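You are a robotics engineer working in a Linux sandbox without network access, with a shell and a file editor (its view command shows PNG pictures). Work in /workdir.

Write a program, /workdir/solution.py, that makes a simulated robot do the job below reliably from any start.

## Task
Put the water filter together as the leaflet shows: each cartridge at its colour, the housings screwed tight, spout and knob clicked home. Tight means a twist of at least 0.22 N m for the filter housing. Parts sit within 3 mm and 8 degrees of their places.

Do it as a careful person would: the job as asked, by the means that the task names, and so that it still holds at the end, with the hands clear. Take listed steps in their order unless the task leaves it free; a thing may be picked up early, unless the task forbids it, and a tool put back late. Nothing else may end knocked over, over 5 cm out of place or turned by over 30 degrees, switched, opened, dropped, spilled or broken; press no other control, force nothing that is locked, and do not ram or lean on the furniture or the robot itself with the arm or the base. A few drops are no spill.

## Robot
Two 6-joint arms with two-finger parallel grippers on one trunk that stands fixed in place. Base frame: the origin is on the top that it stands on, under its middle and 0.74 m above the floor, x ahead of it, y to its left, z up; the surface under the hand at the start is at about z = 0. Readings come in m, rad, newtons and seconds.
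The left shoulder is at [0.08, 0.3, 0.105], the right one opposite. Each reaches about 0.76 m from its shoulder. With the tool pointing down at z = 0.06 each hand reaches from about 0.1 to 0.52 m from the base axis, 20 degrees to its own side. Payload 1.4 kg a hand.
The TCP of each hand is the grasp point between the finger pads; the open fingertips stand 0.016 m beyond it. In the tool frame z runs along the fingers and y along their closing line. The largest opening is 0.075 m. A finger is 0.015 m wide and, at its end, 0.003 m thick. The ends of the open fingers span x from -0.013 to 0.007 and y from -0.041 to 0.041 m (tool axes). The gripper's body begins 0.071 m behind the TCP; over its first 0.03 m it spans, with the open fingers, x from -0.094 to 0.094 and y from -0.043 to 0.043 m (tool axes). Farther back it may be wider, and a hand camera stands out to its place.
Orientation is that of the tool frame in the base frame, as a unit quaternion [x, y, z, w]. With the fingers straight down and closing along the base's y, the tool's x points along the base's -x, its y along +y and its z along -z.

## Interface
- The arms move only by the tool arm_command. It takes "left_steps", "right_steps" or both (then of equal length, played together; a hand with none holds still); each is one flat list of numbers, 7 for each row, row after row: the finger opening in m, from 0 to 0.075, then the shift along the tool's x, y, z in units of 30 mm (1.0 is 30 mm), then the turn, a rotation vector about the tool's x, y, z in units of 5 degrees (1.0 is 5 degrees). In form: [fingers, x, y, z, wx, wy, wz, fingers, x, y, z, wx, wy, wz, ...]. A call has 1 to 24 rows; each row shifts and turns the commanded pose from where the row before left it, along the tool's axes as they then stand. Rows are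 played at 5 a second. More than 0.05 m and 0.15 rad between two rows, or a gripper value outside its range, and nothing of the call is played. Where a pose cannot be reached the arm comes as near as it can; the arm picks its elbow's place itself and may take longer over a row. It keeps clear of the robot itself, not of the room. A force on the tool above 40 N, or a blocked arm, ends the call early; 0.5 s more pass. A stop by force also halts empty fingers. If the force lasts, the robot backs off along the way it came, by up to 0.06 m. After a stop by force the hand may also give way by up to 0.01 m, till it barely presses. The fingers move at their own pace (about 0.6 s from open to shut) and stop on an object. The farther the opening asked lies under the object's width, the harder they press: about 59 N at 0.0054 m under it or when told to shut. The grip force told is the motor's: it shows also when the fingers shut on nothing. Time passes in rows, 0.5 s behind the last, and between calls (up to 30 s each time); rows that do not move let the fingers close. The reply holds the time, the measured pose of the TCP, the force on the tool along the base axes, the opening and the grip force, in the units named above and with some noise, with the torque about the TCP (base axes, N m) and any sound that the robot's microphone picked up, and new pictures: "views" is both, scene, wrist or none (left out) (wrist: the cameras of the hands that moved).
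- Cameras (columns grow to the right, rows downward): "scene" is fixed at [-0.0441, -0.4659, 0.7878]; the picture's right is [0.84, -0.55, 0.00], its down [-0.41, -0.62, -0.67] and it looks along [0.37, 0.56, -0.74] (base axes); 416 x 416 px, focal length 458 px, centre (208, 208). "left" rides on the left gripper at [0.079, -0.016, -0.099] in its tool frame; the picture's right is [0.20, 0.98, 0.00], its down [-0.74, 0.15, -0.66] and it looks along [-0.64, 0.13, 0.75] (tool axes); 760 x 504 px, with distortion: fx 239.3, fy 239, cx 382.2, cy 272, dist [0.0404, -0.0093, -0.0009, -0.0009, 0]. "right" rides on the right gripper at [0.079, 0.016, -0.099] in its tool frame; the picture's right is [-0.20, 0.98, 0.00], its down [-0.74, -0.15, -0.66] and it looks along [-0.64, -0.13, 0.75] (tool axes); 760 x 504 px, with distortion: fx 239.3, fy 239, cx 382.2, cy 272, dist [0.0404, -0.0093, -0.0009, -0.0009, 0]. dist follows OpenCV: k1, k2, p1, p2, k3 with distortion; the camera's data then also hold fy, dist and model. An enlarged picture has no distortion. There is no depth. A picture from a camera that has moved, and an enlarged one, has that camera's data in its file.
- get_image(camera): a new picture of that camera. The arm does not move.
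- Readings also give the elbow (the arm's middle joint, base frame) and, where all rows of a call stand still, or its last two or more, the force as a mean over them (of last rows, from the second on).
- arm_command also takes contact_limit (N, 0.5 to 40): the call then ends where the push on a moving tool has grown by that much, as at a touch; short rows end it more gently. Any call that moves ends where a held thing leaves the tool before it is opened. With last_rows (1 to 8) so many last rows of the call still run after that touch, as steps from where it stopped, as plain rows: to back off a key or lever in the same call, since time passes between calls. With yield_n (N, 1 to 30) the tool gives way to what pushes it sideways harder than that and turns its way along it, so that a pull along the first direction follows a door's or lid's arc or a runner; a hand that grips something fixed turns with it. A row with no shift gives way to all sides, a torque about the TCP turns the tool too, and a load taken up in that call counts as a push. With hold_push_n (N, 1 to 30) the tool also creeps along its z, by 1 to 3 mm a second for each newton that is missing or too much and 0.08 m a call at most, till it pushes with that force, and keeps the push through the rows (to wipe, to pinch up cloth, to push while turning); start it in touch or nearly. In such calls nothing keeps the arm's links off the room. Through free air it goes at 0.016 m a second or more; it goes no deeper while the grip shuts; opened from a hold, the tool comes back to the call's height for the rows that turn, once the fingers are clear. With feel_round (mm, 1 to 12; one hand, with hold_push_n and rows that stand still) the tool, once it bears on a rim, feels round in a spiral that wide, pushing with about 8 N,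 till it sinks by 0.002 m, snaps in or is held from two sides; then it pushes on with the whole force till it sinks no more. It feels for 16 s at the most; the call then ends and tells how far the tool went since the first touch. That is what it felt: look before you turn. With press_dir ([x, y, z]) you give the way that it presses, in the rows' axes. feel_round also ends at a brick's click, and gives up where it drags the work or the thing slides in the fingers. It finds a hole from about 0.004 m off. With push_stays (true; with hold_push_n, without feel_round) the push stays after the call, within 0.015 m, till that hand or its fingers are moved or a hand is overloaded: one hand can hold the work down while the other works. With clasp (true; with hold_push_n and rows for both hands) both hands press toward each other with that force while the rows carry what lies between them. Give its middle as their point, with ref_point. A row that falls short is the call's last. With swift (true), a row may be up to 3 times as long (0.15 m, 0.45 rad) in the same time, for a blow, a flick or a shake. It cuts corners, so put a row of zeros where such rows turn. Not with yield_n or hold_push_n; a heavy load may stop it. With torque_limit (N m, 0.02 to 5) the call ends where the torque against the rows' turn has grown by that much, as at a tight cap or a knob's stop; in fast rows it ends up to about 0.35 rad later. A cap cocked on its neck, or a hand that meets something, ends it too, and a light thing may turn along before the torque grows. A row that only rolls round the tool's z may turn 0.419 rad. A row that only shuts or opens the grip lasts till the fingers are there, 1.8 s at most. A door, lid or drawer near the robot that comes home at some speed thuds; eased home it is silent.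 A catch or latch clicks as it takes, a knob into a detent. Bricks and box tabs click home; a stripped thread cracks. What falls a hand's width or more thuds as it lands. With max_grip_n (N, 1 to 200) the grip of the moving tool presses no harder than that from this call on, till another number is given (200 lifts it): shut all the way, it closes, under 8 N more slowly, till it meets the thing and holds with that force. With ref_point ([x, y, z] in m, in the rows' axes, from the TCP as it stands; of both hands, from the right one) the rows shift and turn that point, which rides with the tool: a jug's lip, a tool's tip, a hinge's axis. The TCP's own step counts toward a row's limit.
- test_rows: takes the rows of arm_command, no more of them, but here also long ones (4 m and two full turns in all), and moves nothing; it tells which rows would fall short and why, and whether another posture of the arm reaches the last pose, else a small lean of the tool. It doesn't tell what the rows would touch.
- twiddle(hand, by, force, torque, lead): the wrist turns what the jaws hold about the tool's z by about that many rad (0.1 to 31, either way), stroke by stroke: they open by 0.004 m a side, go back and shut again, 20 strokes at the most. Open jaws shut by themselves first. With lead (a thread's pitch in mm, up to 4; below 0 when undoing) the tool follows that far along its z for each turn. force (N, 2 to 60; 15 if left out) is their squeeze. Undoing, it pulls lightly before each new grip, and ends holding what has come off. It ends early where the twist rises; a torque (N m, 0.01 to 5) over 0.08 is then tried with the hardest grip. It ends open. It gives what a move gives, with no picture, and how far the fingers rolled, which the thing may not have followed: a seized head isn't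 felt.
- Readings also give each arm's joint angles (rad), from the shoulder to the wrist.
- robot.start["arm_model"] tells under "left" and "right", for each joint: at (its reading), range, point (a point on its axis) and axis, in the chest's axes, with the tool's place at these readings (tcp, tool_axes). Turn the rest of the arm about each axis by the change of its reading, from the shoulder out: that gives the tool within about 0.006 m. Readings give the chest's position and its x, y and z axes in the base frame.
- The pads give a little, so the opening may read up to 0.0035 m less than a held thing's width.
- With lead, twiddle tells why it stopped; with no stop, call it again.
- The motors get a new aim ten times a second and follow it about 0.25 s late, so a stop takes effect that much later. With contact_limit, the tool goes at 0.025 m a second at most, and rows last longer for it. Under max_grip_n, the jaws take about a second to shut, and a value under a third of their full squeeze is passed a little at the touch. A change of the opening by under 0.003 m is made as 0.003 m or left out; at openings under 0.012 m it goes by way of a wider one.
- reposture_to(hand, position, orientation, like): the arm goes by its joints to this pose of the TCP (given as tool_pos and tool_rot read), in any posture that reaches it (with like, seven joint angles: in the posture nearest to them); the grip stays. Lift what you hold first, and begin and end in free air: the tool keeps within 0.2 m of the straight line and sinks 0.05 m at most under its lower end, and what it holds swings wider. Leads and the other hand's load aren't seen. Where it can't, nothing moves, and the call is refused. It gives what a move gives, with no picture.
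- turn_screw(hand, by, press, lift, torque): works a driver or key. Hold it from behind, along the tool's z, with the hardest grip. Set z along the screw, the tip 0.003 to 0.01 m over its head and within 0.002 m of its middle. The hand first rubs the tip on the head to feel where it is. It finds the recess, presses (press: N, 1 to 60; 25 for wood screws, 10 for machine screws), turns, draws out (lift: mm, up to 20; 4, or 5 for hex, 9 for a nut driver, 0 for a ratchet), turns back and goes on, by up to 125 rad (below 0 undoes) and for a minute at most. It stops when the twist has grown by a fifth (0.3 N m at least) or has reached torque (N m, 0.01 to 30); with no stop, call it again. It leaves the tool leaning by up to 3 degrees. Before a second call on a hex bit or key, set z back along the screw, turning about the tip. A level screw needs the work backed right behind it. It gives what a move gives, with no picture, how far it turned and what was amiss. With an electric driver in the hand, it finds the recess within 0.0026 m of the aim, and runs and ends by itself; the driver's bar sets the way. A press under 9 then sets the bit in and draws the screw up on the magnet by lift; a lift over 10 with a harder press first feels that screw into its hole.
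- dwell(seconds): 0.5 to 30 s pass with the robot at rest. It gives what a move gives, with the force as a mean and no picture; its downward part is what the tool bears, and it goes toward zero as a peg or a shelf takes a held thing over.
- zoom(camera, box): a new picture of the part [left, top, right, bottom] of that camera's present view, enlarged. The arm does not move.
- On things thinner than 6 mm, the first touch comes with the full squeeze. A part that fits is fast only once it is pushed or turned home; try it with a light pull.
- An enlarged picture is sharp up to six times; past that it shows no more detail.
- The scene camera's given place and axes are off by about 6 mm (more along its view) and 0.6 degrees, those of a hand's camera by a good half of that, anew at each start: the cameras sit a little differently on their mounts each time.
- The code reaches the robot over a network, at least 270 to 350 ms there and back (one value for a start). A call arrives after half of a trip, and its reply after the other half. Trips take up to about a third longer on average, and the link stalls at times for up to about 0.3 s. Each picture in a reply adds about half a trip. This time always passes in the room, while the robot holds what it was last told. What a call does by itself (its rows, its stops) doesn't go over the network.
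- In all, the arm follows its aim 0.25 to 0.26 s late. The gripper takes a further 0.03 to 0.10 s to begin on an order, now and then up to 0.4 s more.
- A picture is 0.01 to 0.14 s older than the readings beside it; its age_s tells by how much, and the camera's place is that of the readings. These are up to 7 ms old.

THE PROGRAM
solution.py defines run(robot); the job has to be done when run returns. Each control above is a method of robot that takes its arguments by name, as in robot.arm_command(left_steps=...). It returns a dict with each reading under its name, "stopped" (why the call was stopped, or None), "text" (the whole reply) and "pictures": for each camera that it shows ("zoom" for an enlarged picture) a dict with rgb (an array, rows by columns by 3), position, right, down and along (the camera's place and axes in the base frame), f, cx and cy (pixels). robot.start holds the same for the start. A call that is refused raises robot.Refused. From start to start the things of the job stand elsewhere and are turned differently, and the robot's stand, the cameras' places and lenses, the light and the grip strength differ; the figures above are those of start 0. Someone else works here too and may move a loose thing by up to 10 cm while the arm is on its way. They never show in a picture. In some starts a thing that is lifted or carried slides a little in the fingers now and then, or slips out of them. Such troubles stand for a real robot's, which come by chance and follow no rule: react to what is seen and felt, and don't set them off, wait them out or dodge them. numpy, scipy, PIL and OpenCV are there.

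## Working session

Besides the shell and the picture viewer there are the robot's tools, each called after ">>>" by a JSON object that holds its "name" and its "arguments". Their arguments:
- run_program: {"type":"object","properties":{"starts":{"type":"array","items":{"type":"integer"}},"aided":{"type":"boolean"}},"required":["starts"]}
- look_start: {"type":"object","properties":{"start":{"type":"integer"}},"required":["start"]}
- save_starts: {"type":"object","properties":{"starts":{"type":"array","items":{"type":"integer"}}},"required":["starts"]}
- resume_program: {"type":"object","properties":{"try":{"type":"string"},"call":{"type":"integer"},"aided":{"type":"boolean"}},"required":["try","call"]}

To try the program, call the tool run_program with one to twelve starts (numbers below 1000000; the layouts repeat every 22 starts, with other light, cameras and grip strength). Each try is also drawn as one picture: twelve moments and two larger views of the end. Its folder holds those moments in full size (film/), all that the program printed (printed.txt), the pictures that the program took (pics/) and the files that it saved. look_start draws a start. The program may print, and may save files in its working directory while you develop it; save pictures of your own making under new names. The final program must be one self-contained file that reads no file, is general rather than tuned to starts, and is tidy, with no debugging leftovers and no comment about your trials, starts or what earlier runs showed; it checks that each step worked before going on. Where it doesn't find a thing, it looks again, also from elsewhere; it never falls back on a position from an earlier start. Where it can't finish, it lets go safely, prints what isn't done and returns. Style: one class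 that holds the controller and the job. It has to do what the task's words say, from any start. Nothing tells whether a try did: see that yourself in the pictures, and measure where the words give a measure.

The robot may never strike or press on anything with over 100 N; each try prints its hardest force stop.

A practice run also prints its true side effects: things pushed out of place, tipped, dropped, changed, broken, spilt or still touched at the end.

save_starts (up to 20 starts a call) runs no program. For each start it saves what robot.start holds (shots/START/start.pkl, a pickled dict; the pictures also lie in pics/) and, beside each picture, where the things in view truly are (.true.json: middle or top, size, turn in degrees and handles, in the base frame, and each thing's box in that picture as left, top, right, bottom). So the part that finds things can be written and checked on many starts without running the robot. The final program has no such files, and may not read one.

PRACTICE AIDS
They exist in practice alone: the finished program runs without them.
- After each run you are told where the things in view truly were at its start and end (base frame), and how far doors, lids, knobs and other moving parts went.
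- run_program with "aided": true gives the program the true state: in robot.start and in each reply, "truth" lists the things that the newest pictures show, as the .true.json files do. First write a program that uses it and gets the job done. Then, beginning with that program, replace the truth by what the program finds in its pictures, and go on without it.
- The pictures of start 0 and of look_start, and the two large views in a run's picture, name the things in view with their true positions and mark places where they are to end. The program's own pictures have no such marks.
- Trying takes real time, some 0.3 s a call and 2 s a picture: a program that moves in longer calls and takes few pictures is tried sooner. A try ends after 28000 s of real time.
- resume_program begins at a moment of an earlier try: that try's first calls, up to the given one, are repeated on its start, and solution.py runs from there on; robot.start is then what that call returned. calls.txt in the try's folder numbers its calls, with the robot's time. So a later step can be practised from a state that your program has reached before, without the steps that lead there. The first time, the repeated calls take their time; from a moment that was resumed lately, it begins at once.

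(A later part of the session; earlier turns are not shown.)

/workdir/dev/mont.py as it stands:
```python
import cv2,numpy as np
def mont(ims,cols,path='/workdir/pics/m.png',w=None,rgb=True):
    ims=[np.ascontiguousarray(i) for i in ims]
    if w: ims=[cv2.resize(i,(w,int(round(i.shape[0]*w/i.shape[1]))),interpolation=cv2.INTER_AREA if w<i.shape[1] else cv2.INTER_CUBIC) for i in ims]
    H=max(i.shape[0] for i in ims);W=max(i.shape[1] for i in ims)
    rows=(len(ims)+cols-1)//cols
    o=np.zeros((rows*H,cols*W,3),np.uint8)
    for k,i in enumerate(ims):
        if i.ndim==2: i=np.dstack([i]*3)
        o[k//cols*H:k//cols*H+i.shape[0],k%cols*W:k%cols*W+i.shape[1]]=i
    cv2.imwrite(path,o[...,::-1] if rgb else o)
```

```bash
cd /workdir/dev; cat src/60_motion.py src/70_looking.py
```

```text
# ---------------------------------------------------------------- the job

def between(a, b, speed=1.0):
    """Readings for the rows of a joint move from a to b, eased at both ends."""
    tools = links(np.linspace(a, b, 9))[:, 6]
    steps = np.array([step_between(u, v) for u, v in zip(tools, tools[1:])])
    count = int(8 * max(norm(steps[:, :3]).max() / 0.032, norm(steps[:, 3:]).max() / 0.09) / speed) + 1
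    paces = np.r_[0.4, np.ones(count), 0.4] if count > 1 else np.ones(2)
    return a + np.cumsum(paces / paces.sum())[:, None] * (b - a)


def effort(a, b):
    return norm((a - b) * [1.2, 1.2, 1, 0.6, 0.5, 0.35])


class FilterAssembly:
    """Calibrates the arms on the filter base, finds the parts and fits them in the leaflet's order."""

    def __init__(self, robot):
        self.robot = robot
        self.random = np.random.default_rng(0)
        self.arms = [new_arm('left'), new_arm('right')]
        self.parts = []
        self.steps = []
        self.clicked = False
        self.station = np.eye(4)
        self.scene_pose = None
        self.reply = None
        self.note(robot.start)
        for arm in self.arms:
            self.forget_aim(arm)

    # ------------------------------------------------------------ moving

    def note(self, reply):
        self.reply = reply
        self.clicked |= 'snap' in str(reply.get('heard'))
        for arm in self.arms:
            told = frame(reply[f'{arm.name}_tool_pos'], Rotation.from_quat(reply[f'{arm.name}_tool_rot']).as_matrix())
            arm.q = joint_angles(inverse(arm.told_foot) @ told)[0]
            arm.width = reply[f'{arm.name}_opening']
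            self.follow_hand(arm)

    @staticmethod
    def follow_hand(arm):
        if arm.held is not None:
            arm.held.pose = tool_pose(arm) @ arm.in_hand

    @staticmethod
    def forget_aim(arm):
        arm.aim, arm.slack = arm.q.copy(), np.array([-FRICTION, FRICTION])

    def send(self, arm, aims, **options):
        """Takes the commanded pose through those of these joint angles. Tells whether all rows ran."""
        tools = links(np.vstack([arm.aim, aims]))[:, 6]
        steps = inverse(tools[:-1]) @ tools[1:]
        rows = np.c_[np.full(len(steps), arm.opening), steps[:, :3, 3] / 0.03,
                     Rotation.from_matrix(steps[:, :3, :3]).as_rotvec(degrees=True) / 5]
        for batch in np.array_split(rows, math.ceil(len(rows) / 24)):
            self.note(self.robot.arm_command(views='none', **{f'{arm.name}_steps': batch.ravel().tolist()}, **options))
            if self.reply['stopped'] or 'out of reach' in self.reply['text']:
                self.forget_aim(arm)
                if arm.held is not None and not self.holds(arm):
                    raise RuntimeError(f'the {arm.held.kind.name} slipped out of the fingers')
                return False
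        arm.aim = aims[-1]
        return True

    def holds(self, arm):
        return 'left the tool' not in str(self.reply['stopped']) and arm.width > 0.6 * arm.held.kind.width

    def play(self, arm, path, touching=False):
        """Moves through these readings, aiming ahead of them by the friction of each joint.

        Moves that touch nothing also teach how large that friction is.
        """
        lag, way, aims = np.clip(arm.aim - arm.q, *arm.slack), arm.way, [arm.aim]
        start = arm.q
        for step, q in zip(np.diff(np.vstack([start, path]), axis=0), path):
            lag, way = np.clip(lag + 10 * step, *arm.slack), np.clip(way + step / BACKLASH, -1, 1)
            aims.append(q + lag)
        ran = self.send(arm, np.array(aims[1:] + aims[-1:]))
        arrived = ran and effort(arm.q, path[-1]) < 0.08
        arm.way = way if arrived and len(path) > 3 else np.clip(arm.way + (arm.q - start) / BACKLASH, -1, 1)
        if arrived and not touching:
            for side, sign in enumerate((-1, 1)):
                slid = (lag == arm.slack[side]) & (sign * (arm.q - start) > 0.0015)
                change = slid * (np.clip(arm.aim - arm.q, -4 * FRICTION, 4 * FRICTION) - lag)
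                arm.slack[side] += change
                arm.slack[1 - side] += change / 2
            drift = 0.15 * arm.slack.mean(0) * (arm.held is None)
            arm.aim, arm.slack = arm.aim - drift, np.sort(arm.slack - drift, axis=0)
        return arrived

    def straight(self, arm, goal, step=0.008, touching=False):
        """Moves the tool along a straight line."""
        start = tool_pose(arm)
        whole = step_between(start, goal)
        count = int(max(norm(whole[:3]) / step, norm(whole[3:]) / 0.06)) + 1
        tools = nudged(start, whole * np.linspace(0, 1, count + 1)[1:, None])
        path, room = readings_for(arm, tools)
        for _ in range(3):
            path, room = readings_for(arm, tools, np.clip(arm.way + (path - arm.q) / BACKLASH, -1, 1))
        if room.min() < -0.1:
            raise RuntimeError('out of reach')
        return self.play(arm, np.clip(path, LOWEST + 0.015, HIGHEST - 0.015), touching)

    def settle(self, arm, goal, within=0.0005, point=ORIGIN):
        """Corrects the tool's pose till this point of the tool frame is where it belongs."""
        for _ in range(4):
            if norm(apply(tool_pose(arm), point[None]) - apply(goal, point[None]))[0] < within:
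                break
            self.straight(arm, goal)

    def grip(self, arm, opening, force=200, rows=2):
        arm.opening = float(np.clip(opening, 0, WIDEST))
        self.send(arm, np.tile(arm.aim, (rows, 1)), max_grip_n=force)
        return arm.width

    # ------------------------------------------------------------ finding a way

    def robot_feet(self):
        feet = [rod(a.foot[:3, 3], a.foot[:3, 3] + 0.16 * Z, 0.05) for a in self.arms]
        plates = [box(a.foot[:3, 3] - 0.01 * X, (0.038, 0.105, 0.008)) for a in self.arms]
        return feet + plates + placed(inverse(self.station), [rod(ORIGIN, 0.12 * Z, 0.055)])

    def part_solids(self, apart=None):
        return [solid for part in self.parts if part.pose is not None and part is not apart
                for solid in placed(part.pose, part.kind.solids)]

    def obstacles(self, arm, apart, other_at):
        """All that the arm has to keep off, but for one part, with the other arm at these readings."""
        return [TABLE, BOARD, BASE] + SURROUNDINGS + FITTINGS + self.robot_feet() + self.part_solids(apart) \
            + arm_solids(self.other(arm), other_at)

    def in_the_way(self, arm):
        """What the arm has to keep off now. While a part's place is unknown, it could be anywhere."""
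        unknown = [part.kind for part in self.parts if part.pose is None and part.kind is not SEAL]
        anywhere = [box((0, 0, 0), (0.3, 0.62, 0.125))] if unknown else []
        return self.obstacles(arm, arm.held, self.other(arm).q) + anywhere \
            + [post(HOLDER - 0.02 * Y, 0.165, 0.05)] * any(kind is SPOUT for kind in unknown)

    def other(self, arm):
        return self.arms[arm is self.arms[0]]

    @staticmethod
    def clearance(arm, q, solids, balls):
        frames = true_links(arm, q)
        points = apply(frames[..., 6, :, :], balls[:, :3])
        hand = (distance(points, solids, 0.065) - balls[:, 3]).min(-1)
        in_upper_arm = apply(inverse(frames[..., 1, :, :]), points)
        own = (distance(in_upper_arm, [rod(ORIGIN, 0.28 * Z, 0.045)]) - balls[:, 3]).min(-1)
        return np.minimum.reduce([hand, own, distance(link_balls(frames)[..., 1:, :], solids).min(-1) - 0.048])

    @staticmethod
    def carried_balls(arm):
        balls = hand_balls(arm.side, max(arm.opening, arm.width))
        if arm.held is None:
            return balls
        skin = arm.held.kind.skin
        return np.vstack([balls, np.c_[apply(arm.in_hand, skin[:, :3]), skin[:, 3]]])

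    def route(self, arm, goal, room):
        """Readings to pass on the way to the goal, keeping this much room where its ends allow."""
        solids, balls, ends = self.in_the_way(arm), self.carried_balls(arm), np.array([arm.q, goal])
        at_ends, tips = self.clearance(arm, ends, solids, balls), tool_pose(arm, ends)[:, :3, 3]

        def advance(a, b):
            """The stretch from a toward b that is free, and whether it gets there."""
            q = np.linspace(a, b, 3 + int(effort(a, b) / 0.03))
            away = norm(tool_pose(arm, q)[:, None, :3, 3] - tips)
            free = self.clearance(arm, q, solids, balls) > np.minimum(room, (at_ends - 0.002 + 0.1 * away).min(1))
            return (q, True) if free[1:].all() else (q[:max(np.argmin(free[1:]), 1)], False)

        def shortened(stops):
            for _ in range(40):
                way = np.vstack([np.linspace(a, b, 4, endpoint=False) for a, b in zip(stops, stops[1:])] + [goal])
                i, k = np.sort(self.random.choice(len(way), 2, replace=False))
                i, k = (i // 4 * 4, (k + 3) // 4 * 4) if self.random.random() < 0.7 else (i, k)
                shorter = stops[:(i + 3) // 4] + [way[i], way[k]] + stops[k // 4 + 1:]
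                costs = [sum(effort(a, b) + 0.2 for a, b in zip(s, s[1:])) for s in (shorter, stops)]
                if costs[0] < costs[1] - 0.01 and advance(way[i], way[k])[1]:
                    stops = shorter
            return stops

        if advance(*ends)[1]:
            return [goal]
        trees = [[[end]] for end in ends]
        for attempt in range(250):
            spread = self.random.uniform(0.1, 0.7) * (self.random.normal(size=6) * 0.7 - [0, 0.5, 0.2, 0, 0, 0])
            target = np.clip(arm.q + self.random.uniform(-0.1, 1.1) * (goal - arm.q) + spread, LOWEST + 0.08, HIGHEST - 0.08)
            if readings_for(arm, tool_pose(arm, target))[1] < 0.04:
                continue
            for tree in trees[::1 if attempt % 2 else -1]:
                branch = min(tree, key=lambda stops: effort(stops[-1], target))
                stretch, there = advance(branch[-1], target)
                target = stretch[-1]
                tree.append(branch + [target] * (len(stretch) > 1))
            if there:
                return shortened(trees[0][-1] + trees[1][-1][-2::-1])[1:]
        return None

    def travel(self, arm, goal):
        stops = self.route(arm, goal, 0.02) or self.route(arm, goal, 0.01)
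        if stops is None:
            raise RuntimeError('no free way')
        speed = 1.0 if arm.held is None else 0.7
        if not self.play(arm, np.vstack([between(a, b, speed) for a, b in zip([arm.q] + stops, stops)])):
            raise RuntimeError('stopped on the way')

    def rest(self, arm):
        """Readings with the hand raised and swung as far aside as there is room."""
        q = np.array([(swing * arm.side, -0.5, -0.25, 1.3, 0, 0) for swing in (0.7, 0.5, 0.3, 0.1, -0.1)])
        room = self.clearance(arm, q, SURROUNDINGS, hand_balls(arm.side, WIDEST))
        return q[np.argmax(np.minimum(room, 0.03))]

    def park(self, arm):
        if effort(arm.q, self.rest(arm)) > 0.1:
            self.travel(arm, self.rest(arm))

    # ------------------------------------------------------------ looking

    def fit_camera(self, view, doubt, reaches):
        """Corrects the view's pose by the edges of the base and the board."""
        solids = self.part_solids()

        def evidence(pose, reach):
            view.pose = pose
            edges = station_edges(pose[:3, 3], reach > 7)
            on_base = edges[:, 2] > 0.0101
            seen = in_sight(view, edges[:, :3], solids) & (on_base | ~hidden(pose[:3, 3], edges[:, :3], [BASE]))
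            return [(view, edges[seen])]

        prior = view.pose
        span = 3 * math.sqrt(np.diag(doubt)[3:].max()) + 3 * math.sqrt(np.diag(doubt)[:3].max())
        start = prior
        for width, step in ((3, 0.02), (1.5, 0.007)):
            if span > 4 * step:
                angles = np.arange(-min(span, 0.15), min(span, 0.15) + 1e-6, step)
                moves = start @ frame(ORIGIN, turn(grid(angles, angles, angles))) @ inverse(start)
                edges = evidence(start, 8)[0][1][::2]
                start = inverse(best_move(view, edges, moves, width)) @ start if len(edges) else start
                span = 0.029
        fit = fit_pose(start, prior, doubt, evidence, reaches, -1)
        fit.sound = fit.good >= (40 if reaches[0] > 7 else 15) and fit.share > 0.5
        view.pose = fit.pose if fit.sound else prior
        return fit

    def hand_view(self, arm):
        view = new_view(self.robot.get_image(camera=arm.name)['pictures'][arm.name])
        view.q = joint_angles(inverse(arm.told_foot) @ view.pose @ inverse(arm.told_mount))[0]
        view.way, view.solids = arm.way, arm_solids(self.other(arm)) + arm_solids(arm)[:1] + self.robot_feet()
        view.pose = arm.mount
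        mask_hand(view, arm.width)
        return view

    def look(self, arm):
        """A picture of the arm's camera. Where it shows the base, it improves the arm's calibration."""
        view = self.hand_view(arm)
        view.pose, by_error, by_joint = camera_model(arm, view.q, view.way)
        doubt = by_error @ arm.doubt @ by_error.T + 2 * model_scatter(by_joint)
        view.fit = self.fit_camera(view, doubt, (12, 12, 8, 5, 3, 2, 2) if len(arm.sightings) < 5 else (7, 5, 3, 2, 2))
        if view.fit.sound:
            arm.sightings.append(Record(q=view.q, way=view.way, pose=view.pose, weight=view.fit.weight, pull=view.fit.pull))
            calibrate(arm)
        view.pose, view.tool = camera_model(arm, view.q, view.way, True)[0], true_links(arm, view.q, view.way)[6]
        view.colours = colour_map(view)
        self.follow_hand(arm)
        return view

    def look_scene(self):
        view = new_view(self.robot.get_image(camera='scene')['pictures']['scene'])
        view.pose = view.pose if self.scene_pose is None else self.scene_pose
        view.solids = arm_solids(self.arms[0]) + arm_solids(self.arms[1]) + self.robot_feet()
        view.colours = colour_map(view)
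        return view

    def find_station(self):
        """Finds the filter base in the scene picture; from then on places count from it."""
        view = self.look_scene()
        told = view.pose
        edges = station_edges(told[:3, 3] - 0.3 * X)[::4]
        spots = grid(np.arange(0.12, 0.5, 0.006), np.arange(-0.3, 0.36, 0.006), [0], np.arange(-0.3, 0.31, 0.05))
        station = best_move(view, edges, frame(spots[:, :3], turn(Z, spots[:, 3])), 2.5)
        view.pose, view.solids = inverse(station) @ told, placed(inverse(station), view.solids)
        doubt = np.diag([0.015] * 3 + [0.008, 0.008, 0.02]) ** 2
        view.pose = self.fit_camera(view, doubt, (8, 6, 4, 3)).pose
        slide = best_move(view, station_edges(view.pose[:3, 3]), frame(np.arange(-0.2, 0.2, 0.002)[:, None] * Y), 1.5)
        view.pose, view.solids = inverse(slide) @ view.pose, placed(inverse(slide), view.solids)
        fit = self.fit_camera(view, doubt / 4, (5, 4, 3, 2, 2))
        if not fit.sound:
            return False
        level = told @ inverse(view.pose)
        self.station = frame(level[:3, 3] * [1, 1, 0], turn(Z, math.atan2(level[1, 0], level[0, 0])))
        self.scene_pose = view.pose
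        for arm in self.arms:
            arm.foot = inverse(self.station) @ arm.told_foot
        return True

    def vantages(self, arm, target, nearest, farthest):
        """Free readings from which the hand's camera sees the target at such a distance, and the camera's poses."""
        q = self.random.uniform((-1.45, -1.0, -1.1, -0.2, -0.9, -1.5), (1.45, 0.9, 0.9, 1.42, 0.9, 1.5), (30000, 6))
        cameras = true_foot(arm) @ links(q)[:, 6] @ arm.mount
        seen = apply(inverse(cameras), target[None])[:, 0]
        x, y = (seen[:, :2] / np.maximum(seen[:, 2:], 1e-6)).T
        q = q[(abs(x) < 0.6) & (y > -0.8) & (y < -0.3) & (norm(seen) > nearest) & (norm(seen) < farthest)
              & (cameras[:, 2, 3] < 0.42)][:900]
        q = q[readings_for(arm, tool_pose(arm, q))[1] > 0.1]
        q = q[self.clearance(arm, q, self.in_the_way(arm), self.carried_balls(arm)) > 0.025][:250]
        return q, tool_pose(arm, q) @ arm.mount

    def calibrate_arm(self, arm):
        """Looks at the base from postures that tell the most about the arm. Gives the views."""
        marks = grid((-0.05, 0.05), np.linspace(-0.165, 0.165, 5), [BASE_TOP])
        q, cameras = self.vantages(arm, BASE.pose[:3, 3] + 0.03 * arm.side * Y, 0.22, 0.48)
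        local = apply(inverse(cameras), marks)
        x, y = (local[..., i] / np.maximum(local[..., 2], 1e-3) for i in (0, 1))
        worth = np.mean(((abs(x) < 1.3) & (y > -1.0) & (y < -0.2)) * np.minimum(1, 0.3 / norm(local)), 1)
        views, left = [], list(range(len(q)))
        while left and len(arm.sightings) < 7 and len(views) < 14:
            gains = []
            for i in left:
                by_error = camera_model(arm, q[i], np.sign(q[i] - arm.q))[1] / np.array([0.001] * 3 + [0.003] * 3)[:, None]
                news = np.linalg.slogdet(np.eye(6) + by_error @ arm.doubt @ by_error.T)[1]
                gains.append((news if arm.sightings else 0) + 8 * worth[i] - 0.5 * effort(arm.q, q[i]))
            self.travel(arm, q[left.pop(int(np.argmax(gains)))])
            views.append(self.look(arm))
            if len(views) == 1:
                arm.mount = fit_mount(arm, views).pose
                calibrate(arm)
        mount = fit_mount(arm, views)
        if len(arm.sightings) < 5 or mount.share < 0.7:
            raise RuntimeError(f'the {arm.name} camera could not be calibrated')
        arm.mount = mount.pose
        calibrate(arm)
        views = [view for view in views if view.fit.sound]
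        for view, seen in zip(views, arm.sightings):
            view.pose = seen.pose
        return views

    def prepare(self):
        """Calibrates both arms, reads the labels and finds the parts."""
        found = self.find_station()
        for arm in self.arms:
            arm.opening = WIDEST
            self.play(arm, between(arm.q, arm.q + [0, -0.3, 0, -0.1, 0, 0], 0.7))
            self.play(arm, between(arm.q, self.rest(arm) * [found, 1, 1, 1, 1, 1]))
        if not (found or self.find_station()):
            raise RuntimeError('the filter base is not in sight')
        self.parts = [Record(kind=step.kind, colour=step.colour, pose=None, last_place=None, vote=0, fast=False)
                      for step in leaflet_steps(CARTRIDGE_COLOURS)[::-1]]
        views = []
        for arm in self.arms:
            views += self.calibrate_arm(arm)
            self.park(arm)
        self.steps = leaflet_steps(read_labels(views))
        self.locate_lost(views + [self.look_scene()])
```

```bash
cd /workdir/dev; cat src/72_parts.py src/80_plan.py
```

```text
    # ------------------------------------------------------------ finding the parts

    def likes(self, part, views):
        explained = [solid for other in self.parts if other.colour == part.colour and other is not part
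                     and other.pose is not None for solid in placed(other.pose, other.kind.solids)]
        return [likeness(view, part.colour, explained + RAILS * (part.colour == 'black')) for view in views]

    def hiding(self, part):
        """What may hide this part. A housing's clear wall and a seal's hole hide nothing worth the name."""
        return [BASE] + FITTINGS[:6:2] * (part.kind is SEAL) \
            + [solid for other in self.parts if other.pose is not None and other is not part and other.kind is not SEAL
               and not (part.kind is HOUSING and norm(other.pose[:2, 3] - part.pose[:2, 3]) < 0.01)
               for solid in placed(other.pose, other.kind.solids)]

    def edges_seen(self, part, pose, views):
        solids = self.hiding(part)
        edges = [moved(pose, part_edges(part, apply(inverse(pose), view.pose[None, :3, 3])[0])) for view in views]
        return [(view, rows[in_sight(view, rows[:, :3], solids)]) for view, rows in zip(views, edges)]

    def measure(self, part, views, pivot, spread):
        """Fits the part to the views; its pose may be off by about the spread along and about the pivot's axes."""
        kind, start, spread = part.kind, part.pose, np.array(spread)
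        if kind is not SPOUT:
            likes = self.likes(part, views)
            start = best_near(kind, start, pivot, spread, views, likes, self.random)
        axes = pivot[:3, :3]
        lever = np.cross(axes.T, part.pose[:3, 3] - pivot[:3, 3]).T
        root = np.block([[axes, lever], [0 * axes, axes]]) * spread
        fit = fit_pose(start, part.pose, root @ root.T, lambda pose, _: self.edges_seen(part, pose, views), (5, 3, 2, 2))
        fit.score, fit.telling = len(views) * fit.share, len(views) * 0.6
        if kind is not SPOUT:
            fit.score, fit.telling = np.ravel(match(kind, fit.pose[None], views, likes, self.hiding(part)))
        fit.sound = fit.good >= 10 and fit.share > 0.35 and fit.score > 0.45 * fit.telling
        return fit

    def guesses(self, part, views):
        """The most likely poses of a lost part: the best standing one, the best lying one and the best seat."""
        kind = part.kind
        if kind is SPOUT:
            poses = frame(HOLDER, turn(Z, WAYS) @ turn(Y, 0.07))
            part.pose = poses[0]
            traces = [[trace(view, edges, 2) for view, edges in self.edges_seen(part, pose, views) if len(edges)]
                      for pose in poses]
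            return [poses[np.argmax([sum(np.sum(found & (abs(off) < 1.5)) for off, _, found in t) for t in traces])]]
        likes = self.likes(part, views)
        poses = likely_poses(kind, views, likes)
        poses = poses[distance(middle_of(kind, poses), [BASE] + self.part_solids(part)) > 0.4 * min(kind.radius, kind.length)]
        seats = np.array([step.seat for step in self.steps if step.kind is kind])
        groups = [group for group in (poses[poses[:, 2, 2] > 0.5], poses[poses[:, 2, 2] < 0.5], seats) if len(group)]
        return [group[np.argmax(match(kind, group, views, likes)[0])] for group in groups]

    def locate_lost(self, views):
        """Seeks the lost parts in these views."""
        for part in self.parts:
            if part.pose is None:
                kind, fits = part.kind, []
                for part.pose in self.guesses(part, views):
                    fit = self.measure(part, views, frame(middle_of(kind, part.pose)), [min(kind.radius / 5, 0.003 + kind.length / 40)] * 3 + [0.12] * 3)
                    resting = at_rest(kind, fit.pose)
                    fit.worth = fit.score * (0.5 + fit.share) * (1 if resting is None else 1.2)
                    fit.pose = fit.pose if resting is None else resting
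                    fits.append(fit)
                best = max(fits, key=lambda fit: fit.worth)
                part.pose = best.pose if best.sound and best.score > 1.1 else None
                part.vote = float(kind is KNOB and best.pose[2, 2] > 0.9)
                if part.pose is not None:
                    self.tell_ends(part, views)

    def tell_ends(self, part, views):
        """Turns the part's frame so that its open end is the lower one, as far as the views tell."""
        if part.kind is HOUSING or part.kind is KNOB:
            part.vote += sum(end_vote(part, view, self.hiding(part)) for view in views)
            if part.vote < 0:
                part.pose, part.vote = flipped(part.kind, part.pose), -part.vote
        else:
            part.vote = math.inf

    def lose(self, part):
        part.last_place, part.pose = middle_of(part.kind, part.pose) * [1, 1, 0] + 0.03 * Z, None
        for step in self.steps:
            step.part = None if step.part is part else step.part

    def look_at(self, target, earlier, liking=lambda directions: 0):
        """A view of the target from the nearer arm, from another direction than the earlier views."""
        for arm in sorted(self.arms, key=lambda a: (a.held is not None, norm(a.foot[:3, 3] - target))):
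            q, cameras = self.vantages(arm, target, 0.18, 0.4)
            if len(q):
                self.park(self.other(arm))
                eyes = cameras[:, :3, 3]
                directions = unit(eyes - target)
                solids = [s for s in self.part_solids() + self.robot_feet() if distance(target, [s]) > 0.005]
                news = np.min([norm(directions - unit(view.pose[:3, 3] - target)) for view in earlier] + [0 * q[:, 0] + 0.7], 0)
                merit = news + liking(directions) + 0.5 * directions[:, 2] - hidden(target, eyes, solids) - 0.15 * effort(q, arm.q)
                self.travel(arm, q[np.argmax(merit)])
                return self.look(arm)
        return self.look_scene()

    def search(self, wanted):
        """Looks round for the lost parts: where they were last, then all over the table."""
        def lost():
            return [part for part in self.parts if part.pose is None]

        targets = [part.last_place for part in lost() if part.last_place is not None for _ in range(3)]
        if any(part.kind is wanted for part in lost()):
            targets += [np.array((x, side * y, 0.03)) for side in (1, -1)
                        for x, y in ((-0.12, 0.12), (-0.1, 0.33), (-0.12, 0.48), (0.12, 0.42), (0.13, 0.25), (0.12, 0.05))]
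        views = [self.look_scene()] if targets else []
        for target in targets:
            if lost():
                views.append(self.look_at(target, views))
                self.locate_lost(views)
        for part in lost():
            part.last_place = None

    def make_sure_of_ends(self, part):
        views = []
        while part.vote < 0.9 and len(views) < 3:
            middle, axis = middle_of(part.kind, part.pose), part.pose[:3, 2]
            views.append(self.look_at(middle, views, lambda directions: -4 * abs(abs(directions @ axis) - 0.72)))
            self.confirm(part, views[-1])
            self.tell_ends(part, views[-1:])

    def confirm(self, part, view):
        """Measures a resting part anew, and counts as lost whatever else the view fails to show."""
        for other in self.parts:
            if other.pose is not None and other.kind.length > 0.02 and other.kind is not SPOUT and not other.fast \
                    and other is not part and not any(step.part is other for step in self.steps[3:6] if self.steps[6].tries):
                score, telling = np.ravel(match(other.kind, other.pose[None], [view], self.likes(other, [view]), self.hiding(other)))
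                if telling > 0.5 and score < -0.4 * telling:
                    self.lose(other)
        turning = 0.1 if abs(part.pose[2, 2]) < 0.7 or part.kind is SPOUT else 0.001
        fit = self.measure(part, [view], frame(middle_of(part.kind, part.pose)), [0.005, 0.005, 0.0015, 0.015, 0.015, turning])
        if not fit.sound:
            self.lose(part)
            raise RuntimeError(f'the {part.kind.name} is not where it was')
        part.pose = fit.pose

    # ------------------------------------------------------------ planning a carry

    def handling(self, arm, part, pose, grips):
        """How well the arm can take or leave the part at this pose with each grip: from 0 to 1."""
        kind, tools = part.kind, pose @ grips
        poses = np.stack([shifted(tools, share * lift_off(kind, pose) * Z) for share in (0, 0.35, 1)]
                         + [backed(tools, by) for by in (0.018, BACK_OFF)], -3)
        return self.merit(arm, part, poses, kind.width + 0.016)

    def merit(self, arm, part, poses, opening):
        """How well the tool gets through each row of poses, by room to move, clearance and ease of the wrist."""
        q, room = readings_for(arm, poses)
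        room = np.minimum(room, 1.7 - abs(q[..., 0])).min(-1)
        merit, able = np.zeros(room.shape), room > 0.05
        if able.any():
            solids = self.obstacles(arm, part, self.rest(self.other(arm)))
            gap = self.clearance(arm, q[able], solids, hand_balls(arm.side, opening)).min(-1)
            strain = np.mean(q[able][..., 4] ** 2 + 0.3 * q[able][..., 5] ** 2, -1)
            fair = (0.4 + 0.6 * np.minimum(room[able] / 0.2, 1)) * (0.5 + 0.5 * np.minimum(gap / 0.01, 1))
            merit[able] = np.where(gap > 0.0012, fair / (1 + 0.15 * strain), 0)
        return merit

    def free_spots(self, kind, reach, count):
        """Level spots with this much room round them: some that both arms reach well, some for each arm."""
        spots = grid(np.arange(-0.24, 0.22, 0.012), np.arange(-0.45, 0.45, 0.012), [0])
        floors = floor_under(spots[:, None] + (reach + 0.006) * spokes(8))
        spots[:, 2] = floors[:, 0]
        room = distance(spots + 0.012 * Z, [BASE] + SURROUNDINGS + FITTINGS + self.robot_feet() + self.part_solids()) - reach
        usable = (np.ptp(floors, axis=1) == 0) & (room > 0.02)
        spots, room = spots[usable], np.minimum(room[usable], 0.06)
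        awkward = [abs(norm(spots - arm.foot[:3, 3]) - 0.3) for arm in self.arms]
        chosen = []
        for cost in [np.max(awkward, 0)] * (2 * count) + awkward * count:
            crowded = sum(norm(spots - spot) < 0.05 for spot in chosen)
            chosen += [spots[np.argmin(crowded + 0.4 * cost - room + 0.03 * norm(spots))]] if len(spots) else []
        return chosen

    def places(self, part, seat, grips, thoroughness):
        """Where the part can be left: its seat, then spots to stand it on, then to lay it on.

        Each has its merits for both arms and all grips, and the value of the best way on to the seat.
        """
        kind, poses = part.kind, [seat]
        if thoroughness > 0 and kind is SPOUT:
            poses += [frame(HOLDER, turn(Z, k * math.pi / 2)) for k in range(4)]
        elif thoroughness > 0:
            poses += [frame(spot) for spot in self.free_spots(kind, kind.radius, 2)]
        if thoroughness > 1 and kind is not SPOUT and kind is not SEAL:
            poses += [posed(kind, spot + kind.radius * Z, turn(Z, k * math.pi / 2) @ turn(Y, math.pi / 2))
                      for spot in self.free_spots(kind, kind.length / 2, 1) for k in range(4)]
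        merits = np.array([[self.handling(arm, part, pose, grips).max(-1) for arm in self.arms] for pose in poses])
        merits[0] *= seating_quality(kind, grips[:, 0])
        carries = np.max(merits[:, None] * merits[None], (2, 3))
        values = np.r_[1.0, np.zeros(len(poses) - 1)]
        for _ in range(3):
            values[1:] = 0.7 * np.max(carries[1:] * values, 1)
        return [Record(pose=pose, merits=m, value=value) for pose, m, value in zip(poses, merits, values)]

    def plan(self, part, seat):
        """The arm and the grip to take the part with, and the places to choose from then. None if there is no way."""
        kind, grips = part.kind, grips_on(part.kind)
        axis = part.pose[:3, 2]
        if kind is not SPOUT and abs(axis[2]) < 0.95:
            level = unit(np.cross(Z, axis))
            part.pose = frame(part.pose[:3, 3], np.c_[np.cross(level, axis), level, axis])
        ends = [part.pose] + [flipped(kind, part.pose)] * (kind is CARTRIDGE or kind is SEAL)
        takes = np.array([[self.handling(arm, part, pose, grips) for arm in self.arms] for pose in ends])
        lever = norm(np.cross(grips[:, 0, :3, 3] - kind.length / 2 * Z, part.pose[2, :3]))
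        takes *= 1 - 3 * lever[:, None] * (kind is not SEAL)
        for thoroughness, enough in enumerate((0.3, 0.04, 0) if takes.any() else ()):
            places = self.places(part, seat, grips, thoroughness)
            values = takes * np.max([place.merits * place.value for place in places], 0)[..., None]
            if values.max() > enough:
                end, arm, grip, way = np.unravel_index(values.argmax(), values.shape)
                part.pose = ends[end]
                return self.arms[arm], grips[grip, way], places
        return None

    def choose_place(self, arm, places):
        """The best of these places for the part as it is held now, turned as suits the arm; or None."""
        kind, best, most = arm.held.kind, None, 0
        turns = frame(ORIGIN, turn(Z, WAYS[:1] if kind is SPOUT else WAYS))
        for place in places:
            values = self.handling(arm, arm.held, place.pose, turns @ inverse(arm.in_hand)) * (place.value + 1e-6)
            values *= seating_quality(kind, inverse(arm.in_hand)) if place is places[0] else 1
            if values.max() > most:
                best, most = place.pose @ turns[values.argmax()], values.max()
        return best
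```

```bash
cd /workdir/dev; cat src/90_job.py; cat mock.py; cat tool.py
```

```text
    # ------------------------------------------------------------ handling

    def reach_in(self, arm, part, grip, opening, back=BACK_OFF):
        """Brings the open fingers round the part, after a close look at it. Tells whether it was still as planned."""
        self.park(self.other(arm))
        arm.opening, planned = min(opening, WIDEST), part.pose @ grip
        self.travel(arm, readings_for(arm, backed(planned, back))[0])
        self.confirm(part, self.look(arm))
        tool = part.pose @ grip
        if norm(step_between(planned, tool) * ([1] * 3 + [0.06] * 3)) > 0.008:
            return False
        arm.way_out = backed(tool, back)
        self.straight(arm, backed(tool, 0.022))
        self.straight(arm, tool, 0.005, touching=True)
        if norm(tool_pose(arm)[:3, 3] - tool[:3, 3]) > 0.005:
            raise RuntimeError(f'the fingers met something on their way to the {part.kind.name}')
        self.settle(arm, tool)
        return True

    def take(self, arm, part, grip):
        kind = part.kind
        if not self.reach_in(arm, part, grip, kind.width + 0.016):
            return False
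        if kind is SEAL:
            self.straight(arm, shifted(tool_pose(arm), -0.001 * Z), touching=True)
        if abs(self.grip(arm, 0, kind.squeeze, 6) - kind.width) > 0.003:
            raise RuntimeError(f'the fingers missed the {kind.name}')
        tool = tool_pose(arm)
        arm.held, arm.in_hand = part, inverse(tool) @ part.pose
        arm.in_hand[1, 3] -= (arm.in_hand @ grip)[1, 3]
        arm.way_out = shifted(tool, lift_off(kind, part.pose) * Z)
        self.withdraw(arm)
        self.inspect(arm)
        return True

    def inspect(self, arm):
        """Measures how the part sits between the fingers."""
        view, part = self.look(arm), arm.held
        for slid, turned in ((0.002, 0.04), (0.007, 0.2)):
            fit = self.measure(part, [view], view.tool, [slid, 0.0007, slid, 0.02, turned, 0.02 + turned * (part.kind is SPOUT)])
            if fit.sound and fit.share > 0.5:
                break
        if not fit.sound:
            raise RuntimeError(f'the {part.kind.name} is not seen between the fingers')
        arm.in_hand = inverse(view.tool) @ fit.pose
        self.follow_hand(arm)

    def withdraw(self, arm):
        if arm.way_out is not None:
            self.straight(arm, arm.way_out, 0.006)
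            arm.way_out = None

    def let_go(self, arm):
        part, arm.held = arm.held, None
        self.grip(arm, arm.width + (0.009 if part.kind is SEAL else 0.016))
        self.forget_aim(arm)
        arm.way_out = backed(tool_pose(arm))
        self.withdraw(arm)

    def lower(self, arm, pose, height):
        """Brings the held part to this height over the pose."""
        goal = shifted(pose, height * Z) @ inverse(arm.in_hand)
        self.straight(arm, goal, 0.006, touching=True)
        if arm.held.pose[2, 3] > pose[2, 3] + height + 0.005:
            raise RuntimeError(f'the {arm.held.kind.name} met something on its way down')
        self.settle(arm, goal, point=arm.in_hand[:3, 3])

    def press(self, arm, pose, force):
        """Pushes the held part straight down onto the pose, by aiming each joint past it as its softness asks."""
        tool = shifted(pose, (arm.held.pose[2, 3] - pose[2, 3] - 0.001) * Z) @ inverse(arm.in_hand)
        frames = true_links(arm)[:6]
        axes = (frames[:, :3, :3] @ JOINT_AXES[:, :, None])[..., 0]
        wind = dot(np.cross(axes, middle_of(arm.held.kind, pose) - frames[:, :3, 3]), -force * Z) / STIFFNESS
        self.aim_at(arm, readings_for(arm, tool)[0] + wind + FRICTION * np.tanh(wind / FRICTION))

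    def aim_at(self, arm, aim):
        rows = np.linspace(arm.aim, aim, int(effort(aim, arm.aim) / 0.025) + 2)
        self.send(arm, np.vstack([rows[1:], aim]))

    def touch_down(self, arm, pose):
        """Lets the held part down till it bears lightly. Tells whether it has then come near the pose."""
        self.straight(arm, shifted(pose, 0.002 * Z) @ inverse(arm.in_hand), 0.004, touching=True)
        self.press(arm, pose, 2.5)
        return arm.held.pose[2, 3] < pose[2, 3] + 0.008

    def set_down(self, arm, pose):
        self.lower(arm, pose, 0.008)
        self.touch_down(arm, pose)
        self.aim_at(arm, arm.q)
        part = arm.held
        self.let_go(arm)
        part.pose = pose

    def insert(self, arm, seat):
        """Sets the held part on its seat; knob and spout are pushed till they click."""
        part, kind = arm.held, arm.held.kind
        for i, height in enumerate(kind.stops):
            if i:
                self.inspect(arm)
            self.lower(arm, seat, height)
        for offset in () if kind is SEAL else np.vstack([ORIGIN, 0.0018 * spokes(5)]):
            if offset.any():
                self.lower(arm, shifted(seat, offset), kind.stops[-1])
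            if self.touch_down(arm, shifted(seat, offset)):
                break
        else:
            if kind is not SEAL:
                raise RuntimeError(f'the {kind.name} does not go onto its seat')
        if kind is KNOB or kind is SPOUT:
            self.clicked = False
            for force in (7, 12, 16, 19, 22, 25, 28, 31, 34):
                part.fast = self.clicked
                self.press(arm, seat, force)
                if part.fast or part.pose[2, 3] < seat[2, 3] - 0.012:
                    break
            part.fast = self.clicked
        if kind is not SEAL:
            self.aim_at(arm, arm.q)
        self.let_go(arm)
        part.pose = seat

    def deliver(self, arm, places):
        """Carries the held part to its seat or, failing that, to where it can be taken in a better grip."""
        part, pose = arm.held, self.choose_place(arm, places)
        if pose is None:
            return False
        over = shifted(pose, lift_off(part.kind, pose) * Z)
        self.travel(arm, readings_for(arm, over @ inverse(arm.in_hand))[0])
        self.inspect(arm)
        arm.way_out = over @ inverse(arm.in_hand)
        if miss(pose, places[0].pose)[0] < 0.001:
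            self.insert(arm, pose)
            self.check_seat(arm, part)
        else:
            self.set_down(arm, pose)
        return True

    def check_seat(self, arm, part):
        """Measures how a part that has just been let go sits on the base."""
        spread = [0.0007, 0.0007, 0.004, 0.05 if part.kind is SEAL else 0.015, 0.05 if part.kind is SEAL else 0.015, 0.1]
        views = [self.look(arm)]
        for _ in range(3):
            fit = self.measure(part, views, part.pose, spread)
            if fit.sound:
                part.pose = fit.pose
                return
            views = [self.look_at(middle_of(part.kind, part.pose), views)]
        if not part.fast:
            self.lose(part)

    # ------------------------------------------------------------ screwing

    def best_stroke(self, part, seat):
        """An arm and the tool's poses, in the seat's frame, along the longest good clockwise stroke."""
        grips = frame(0.101 * Z, turn(Z, -WAYS) @ tool_axes(0, np.radians([12, 18, 25, 35, 45]))[:, None]) @ frame(-0.001 * X)
        tools, best, most = seat @ grips, None, 0
        for arm in self.arms:
            merits = self.merit(arm, part, np.stack([tools, backed(tools, 0.012)], -3), 0.068)
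            free = self.merit(arm, part, np.stack([backed(tools, 0.022), backed(tools, 0.035)], -3), 0.068) > 0
            for tilt, start, count in grid(range(len(grips)), range(24), range(3, 10)):
                ways = (start + np.arange(count)) % 24
                value = merits[tilt, ways].min() * (count - 1) / (1 + 0.15 * tilt) * free[tilt, ways].any()
                if value > most:
                    best, most = (arm, grips[tilt, ways], np.flatnonzero(free[tilt, ways])), value
        if best is None:
            raise RuntimeError('no room to turn the housing')
        return best

    def sweep(self, arm, tools, touching):
        """Swings the tool along these poses round a housing."""
        fine = [nudged(a, share * step_between(a, b)) for a, b in zip(tools, tools[1:]) for share in (0.5, 1)]
        way = np.sign(np.diff(readings_for(arm, np.array([tools[0]] + fine))[0], axis=0))
        return self.play(arm, readings_for(arm, np.array(fine), way)[0], touching)

    def stroke(self, arm, tools, squeeze):
        """Grips the housing, turns it along these poses, lets go and comes back. Gives the twist that it took."""
        self.settle(arm, tools[0], 0.001)
        if abs(self.grip(arm, 0, squeeze, 4) - HOUSING.width) > 0.003:
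            raise RuntimeError('the fingers missed the housing')
        self.sweep(arm, shifted(tools, np.linspace(0, -0.0015, len(tools))[:, None] * Z), True)
        twist = self.reply[f'{arm.name}_ft_torque'][2]
        self.grip(arm, 0.067)
        self.sweep(arm, tools[::-1], False)
        return twist

    def screw(self, part, seat):
        """Screws the housing down. The light grip is a clutch: it slips before the loose base can turn."""
        arm, grips, entries = self.best_stroke(part, seat)
        tools, entry = seat @ grips, entries[0]
        self.park(self.other(arm))
        arm.opening = 0.068
        self.travel(arm, readings_for(arm, backed(tools[entry], 0.035))[0])
        self.look(arm)
        self.straight(arm, tools[entry], 0.005)
        if entry:
            self.sweep(arm, tools[entry::-1], False)
        arm.way_out, idle = shifted(tools[0], 0.012 * Z), []
        while len(idle) * (len(tools) - 1) < 24 * 4.5:
            twist = self.stroke(arm, tools, 11)
            if twist > np.median(idle or [0.08]) + 0.13:
                part.fast = any(self.stroke(arm, tools[:4], squeeze) > np.median(idle or [0.12]) + 0.3 for squeeze in (15, 21, 28))
                if part.fast:
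                    break
            idle.append(twist)
        if entry:
            self.sweep(arm, tools[:entry + 1], False)
        arm.way_out = backed(tools[entry], 0.035)
        self.withdraw(arm)
        part.pose = shifted(seat, -THREAD * Z)
        self.check_seat(arm, part)

    # ------------------------------------------------------------ the steps

    def advance(self, step):
        """Takes the next action toward this step."""
        kind, seat = step.kind, step.seat
        holder = next((arm for arm in self.arms if arm.held is not None), None)
        if holder is None:
            self.search(kind)
            loose = [part for part in self.parts if part.kind is kind and part.colour == step.colour
                     and part.pose is not None and not any(part is other.part for other in self.steps)]
            loose.sort(key=lambda part: norm(part.pose[:3, 3] - seat[:3, 3]))
            if loose and self.finish_step(step, loose[0]):
                return
            for part in loose:
                self.make_sure_of_ends(part)
                plan = self.plan(part, seat)
                if plan is not None:
                    holder, grip, places = plan
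                    if not self.take(holder, part, grip) or self.deliver(holder, places):
                        return
                    break
            else:
                raise RuntimeError(f'no {kind.name} can be ' + ('taken' if loose else 'found'))
        if not self.deliver(holder, self.places(holder.held, seat, grips_on(kind), 2)):
            raise RuntimeError(f'there is no place for the {kind.name}')

    def finish_step(self, step, part):
        """Counts the step as done if the part sits as it should; screws on a housing that stands ready."""
        kind, seat = step.kind, step.seat
        off, lean = miss(part.pose, shifted(seat, -THREAD * part.fast * (kind is HOUSING) * Z))
        if kind is HOUSING and not part.fast and off < THREAD + 0.003 and lean < 0.1:
            self.screw(part, seat)
            return True
        if off < 0.003 and lean < 0.12 and (part.fast or kind is SEAL or kind is CARTRIDGE):
            step.part = part
        return step.part is part

    def recover(self):
        """After a setback: opens a hand that holds nothing and backs both out of where they are."""
        for arm in self.arms:
            if arm.held is not None and not self.holds(arm):
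                self.lose(arm.held)
                arm.held = None
            if arm.held is None and arm.opening == 0:
                self.grip(arm, arm.width + 0.016)
            self.withdraw(arm)

    def attempt(self, action, *arguments):
        try:
            action(*arguments)
            return True
        except (RuntimeError, self.robot.Refused) as setback:
            print(f'Setback: {setback}.')
            return False

    def run(self):
        if self.steps or self.attempt(self.prepare):
            while (step := next((step for step in self.steps if step.part is None), None)) and step.tries < 16:
                step.tries += 1
                if not self.attempt(self.advance, step):
                    self.attempt(self.recover)
        for arm in self.arms:
            self.attempt(self.park, arm)
        undone = [f'{step.colour} {step.kind.name}' for step in self.steps or leaflet_steps(CARTRIDGE_COLOURS) if step.part is None]
        print('Not fitted: ' + ', '.join(undone) + '.' if undone else 'The filter is put together.')


def run(robot):
    FilterAssembly(robot).run()
from tool import *
class Bot:
    class Refused(Exception): pass
    def __init__(s,start):
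        s.start=start;s.t=0;s.calls=0;s.op={'left':.075,'right':.075}
        s.pose={h:frame(start[h+'_tool_pos'],Rotation.from_quat(start[h+'_tool_rot']).as_matrix()) for h in s.op}
    def arm_command(s,views,max_grip_n=None,**k):
        s.calls+=1
        for h in s.op:
            if h+'_steps' in k:
                rows=np.reshape(k[h+'_steps'],(-1,7));s.t+=.8+.2*len(rows)
                for r in rows:
                    if norm(r[1:4])*.03>.05 or np.radians(norm(r[4:])*5)>.15: raise s.Refused(f'row too long {r}')
                    s.pose[h]=s.pose[h]@frame(r[1:4]*.03,turn(np.radians(r[4:]*5)));s.op[h]=r[0] or s.width
        r={'stopped':None,'text':'','heard':'snap'}
        for h in s.op: r.update({h+'_tool_pos':s.pose[h][:3,3],h+'_tool_rot':Rotation.from_matrix(s.pose[h][:3,:3]).as_quat(),h+'_opening':s.op[h],h+'_ft_torque':[0,0,s.twist]})
        return r
    twist=.07
class Mock(FilterAssembly):
    def __init__(s,i,seed,wild=False):
        r,T=shot(i);super().__init__(Bot(r));b=[t for t in T if t['name']=='water filter base'][0]['centre'];s.log=[];s.looks=0
        s.station=frame(np.array(b)*[1,1,0]);rs=np.random.default_rng(seed)
        for a in s.arms: a.foot=inverse(s.station)@a.told_foot;a.errors=ERROR_MEAN+.5*ERROR_SPREAD*rs.normal(size=42)*(np.arange(42)<6);a.slack=a.slack*0
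        s.steps=leaflet_steps(('yellow','black','red'));s.parts=[]
        for p in truth_parts(T,b):
            p.vote=9;p.fast=False;p.last_place=None;p.colour=p.colour or 'chrome'
            if p.kind is SPOUT: p.pose=frame(HOLDER,turn(Z,-math.pi/2)@turn(Y,.07))
            s.parts.append(p)
        for st in s.steps:
            if sum(p.kind is st.kind and p.colour==st.colour for p in s.parts)<(3 if st.kind in(SEAL,HOUSING) else 1):
                pose={'seal':frame((.135,.011,.019)),'cartridge':frame((.1,.31,.01)),'housing':frame((-.03,-.3,.01)),'knob':frame((.2,-.06,.01)),'spout':frame(HOLDER,turn(Z,-math.pi/2)@turn(Y,.07))}[st.kind.name]
                s.parts.append(Record(kind=st.kind,colour=st.colour,pose=pose,vote=9,fast=False,last_place=None))
        for p in s.parts:
            if abs(p.pose[2,2])<.5:
                m=middle_of(p.kind,p.pose);m[2]=floor_under(m)+p.kind.radius
                for k in range(50):
                    p.pose=posed(p.kind,m,turn(Z,rs.uniform(0,7))@turn(Y,math.pi/2));pts=apply(p.pose,p.kind.skin[:,:3])
                    if distance(pts,[BASE]+FITTINGS+s.robot_feet()+s.part_solids(p)).min()>.004 and distance(pts,[BOARD]).min()>-.001: break
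        for a in s.arms: s.play(a,between(a.q,a.q+[0,-.3,0,-.1,0,0]));s.play(a,between(a.q,s.rest(a)))
    @staticmethod
    def forget_aim(arm): arm.aim,arm.slack=arm.q.copy(),np.zeros((2,6))
    def look(s,arm): s.looks+=1
    def confirm(s,part,view): pass
    def inspect(s,arm): s.looks+=1
    def check_seat(s,arm,part): s.looks+=1
    def press(s,arm,pose,force): s.clicked=force>10
    def take(s,arm,part,grip):
        s.robot.width=part.kind.width;t=math.degrees(math.atan2(-grip[2,0],-grip[2,2]))
        s.log.append(f"{part.kind.name[:2]}{'_' if abs(part.pose[2,2])<.5 else ''}{arm.name[0].upper()}{t:.0f}");return super().take(arm,part,grip)
    def set_down(s,arm,pose): s.log.append('>' if pose[2,2]>.5 else '>lay');super().set_down(arm,pose)
    def best_stroke(s,part,seat):
        b=super().best_stroke(part,seat);s.turned=0;s.robot.width=.052;s.log.append(f"[{b[0].name[0]}{math.degrees(math.acos(-b[1][0,2,2])):.0f}x{15*len(b[1])-15}]");return b
    def stroke(s,arm,tools,squeeze):
        s.turned+=15*len(tools)-15;s.robot.twist=.07 if s.turned<1090 else .5;return super().stroke(arm,tools,squeeze)
if __name__=='__main__':
    for i in map(int,sys.argv[2:]):
        t0=time.time();j=Mock(i,int(sys.argv[1])*100+i);j.run();print(i,f'{time.time()-t0:.0f}s sim {j.robot.t:.0f} calls {j.robot.calls} looks {j.looks}',' '.join(j.log),flush=True)
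"""development helpers"""
import sys,pickle,time,json,copy,glob,os
sys.path.insert(0,'/workdir/dev')
from main import *
from dv import Log,load
from mont import mont
np.set_printoptions(precision=4,suppress=True,linewidth=170)
def mm(v): return (np.asarray(v)*1000).round(1)
def show(view,edges=None,k=1,col=(255,0,255),im=None,reach=None,rad=8):
    if im is None:
        im=np.clip(view.image,0,255).astype(np.uint8).copy()
        im=cv2.resize(im,None,fx=k,fy=k,interpolation=cv2.INTER_CUBIC)
        fr=cv2.resize(view.free,None,fx=k,fy=k,interpolation=cv2.INTER_NEAREST)
        cv2.drawContours(im,cv2.findContours(fr,cv2.RETR_LIST,cv2.CHAIN_APPROX_SIMPLE)[0],-1,(255,160,0),1)
    if edges is not None and len(edges):
        good=np.zeros(len(edges),bool)
        if reach: off,_,f=trace(view,edges,reach);good=f&(abs(off)<reach/2)
        for p,g in zip(project(view,edges[:,:3]),good):
            if abs(p).max()<3000: cv2.circle(im,tuple(np.rint(((p+.5)*k-.5)*8).astype(int)),rad,(0,255,0) if g else col,-1,cv2.LINE_AA,3)
    return im
class Replay:
    """answers with a given start and pictures"""
    Refused=KeyError
    def __init__(s,start): s.start=start
    def get_image(s,camera): return s.start
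def shot(i):
    r=pickle.load(open(f'/workdir/shots/{i}/start.pkl','rb'));T={}
    for c in ('scene','left','right'):
        for t in json.load(open(f'/workdir/shots/{i}/pics/000_{c}.true.json'))['things']: T[(t['name'],tuple(t['centre']))]=t
    return r,list(T.values())
def dump(job,path):
    r=job.robot;job.robot=None
    try: pickle.dump(job,open(path,'wb'))
    finally: job.robot=r
def restore(robot,path):
    j=pickle.load(open(path,'rb'));j.robot=robot;j.note(robot.start);return relink(j)
def plate(v,o,ex,ey,ur,vr,res,step=5,gain=1.0):
    """rectified picture, u to the right and v up, in mm from o, with a grid"""
    us=np.arange(ur[0],ur[1],res);vs=np.arange(vr[1],vr[0],-res)
    P=np.asarray(o)+(us[None,:,None]*ex+vs[:,None,None]*ey)/1000
    im=np.clip(sample(v.image,project(v,P))*gain,0,255).astype(np.uint8).copy();ov=im.copy()
    for u in range(int(math.ceil(ur[0]/step))*step,int(ur[1]),step):
        x=int(round((u-ur[0])/res));cv2.line(ov,(x,0),(x,im.shape[0]),(255,0,0) if u%(2*step)==0 else (255,255,0),1)
    for w in range(int(math.ceil(vr[0]/step))*step,int(vr[1]),step):
        y=int(round((vr[1]-w)/res));cv2.line(ov,(0,y),(im.shape[1],y),(255,0,0) if w%(2*step)==0 else (255,255,0),1)
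    im=cv2.addWeighted(im,.7,ov,.3,0)
    for u in range(int(math.ceil(ur[0]/step/2))*step*2,int(ur[1]),2*step): cv2.putText(im,str(u),(int((u-ur[0])/res)+2,12),0,.4,(255,0,255),1)
    for w in range(int(math.ceil(vr[0]/step/2))*step*2,int(vr[1]),2*step): cv2.putText(im,str(w),(2,int((vr[1]-w)/res)-2),0,.4,(255,0,255),1)
    return im
def side(v,c,ur,vr,res,**k):
    e=unit((v.pose[:3,3]-c)*[1,1,0]);return plate(v,np.array(c)*[1,1,0],np.cross(Z,e),Z,ur,vr,res,**k)
NAMES={'housing seal':(SEAL,'black'),'sediment cartridge':(CARTRIDGE,'yellow'),'carbon cartridge':(CARTRIDGE,'black'),'ceramic cartridge':(CARTRIDGE,'red'),'filter housing':(HOUSING,'blue'),'flow knob':(KNOB,'teal'),'filter spout':(SPOUT,None)}
def truth_parts(T,b):
    out=[]
    for t in T:
        if t['name'] in NAMES:
            k,c=NAMES[t['name']];ti,ya=np.radians([t.get('tilt',0),t['yaw']]);R=turn(Z,ya)@turn(Y,ti)
            p=np.array(t['centre'])-np.array(b)*[1,1,0]-R@(k.length/2*Z+(0.029*X if k is SPOUT else 0))
            out.append(Record(kind=k,colour=c,pose=frame(p,R),done=False))
    return out
def relink(j):
    K={k.name:k for k in (SEAL,CARTRIDGE,HOUSING,KNOB,SPOUT)}
    for p in j.parts: p.kind=K[p.kind.name]
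    return j
def pe(part,v,pose=None):
    pose=part.pose if pose is None else pose
    return moved(pose,part_edges(part,apply(inverse(pose),v.pose[None,:3,3])[0]))
```

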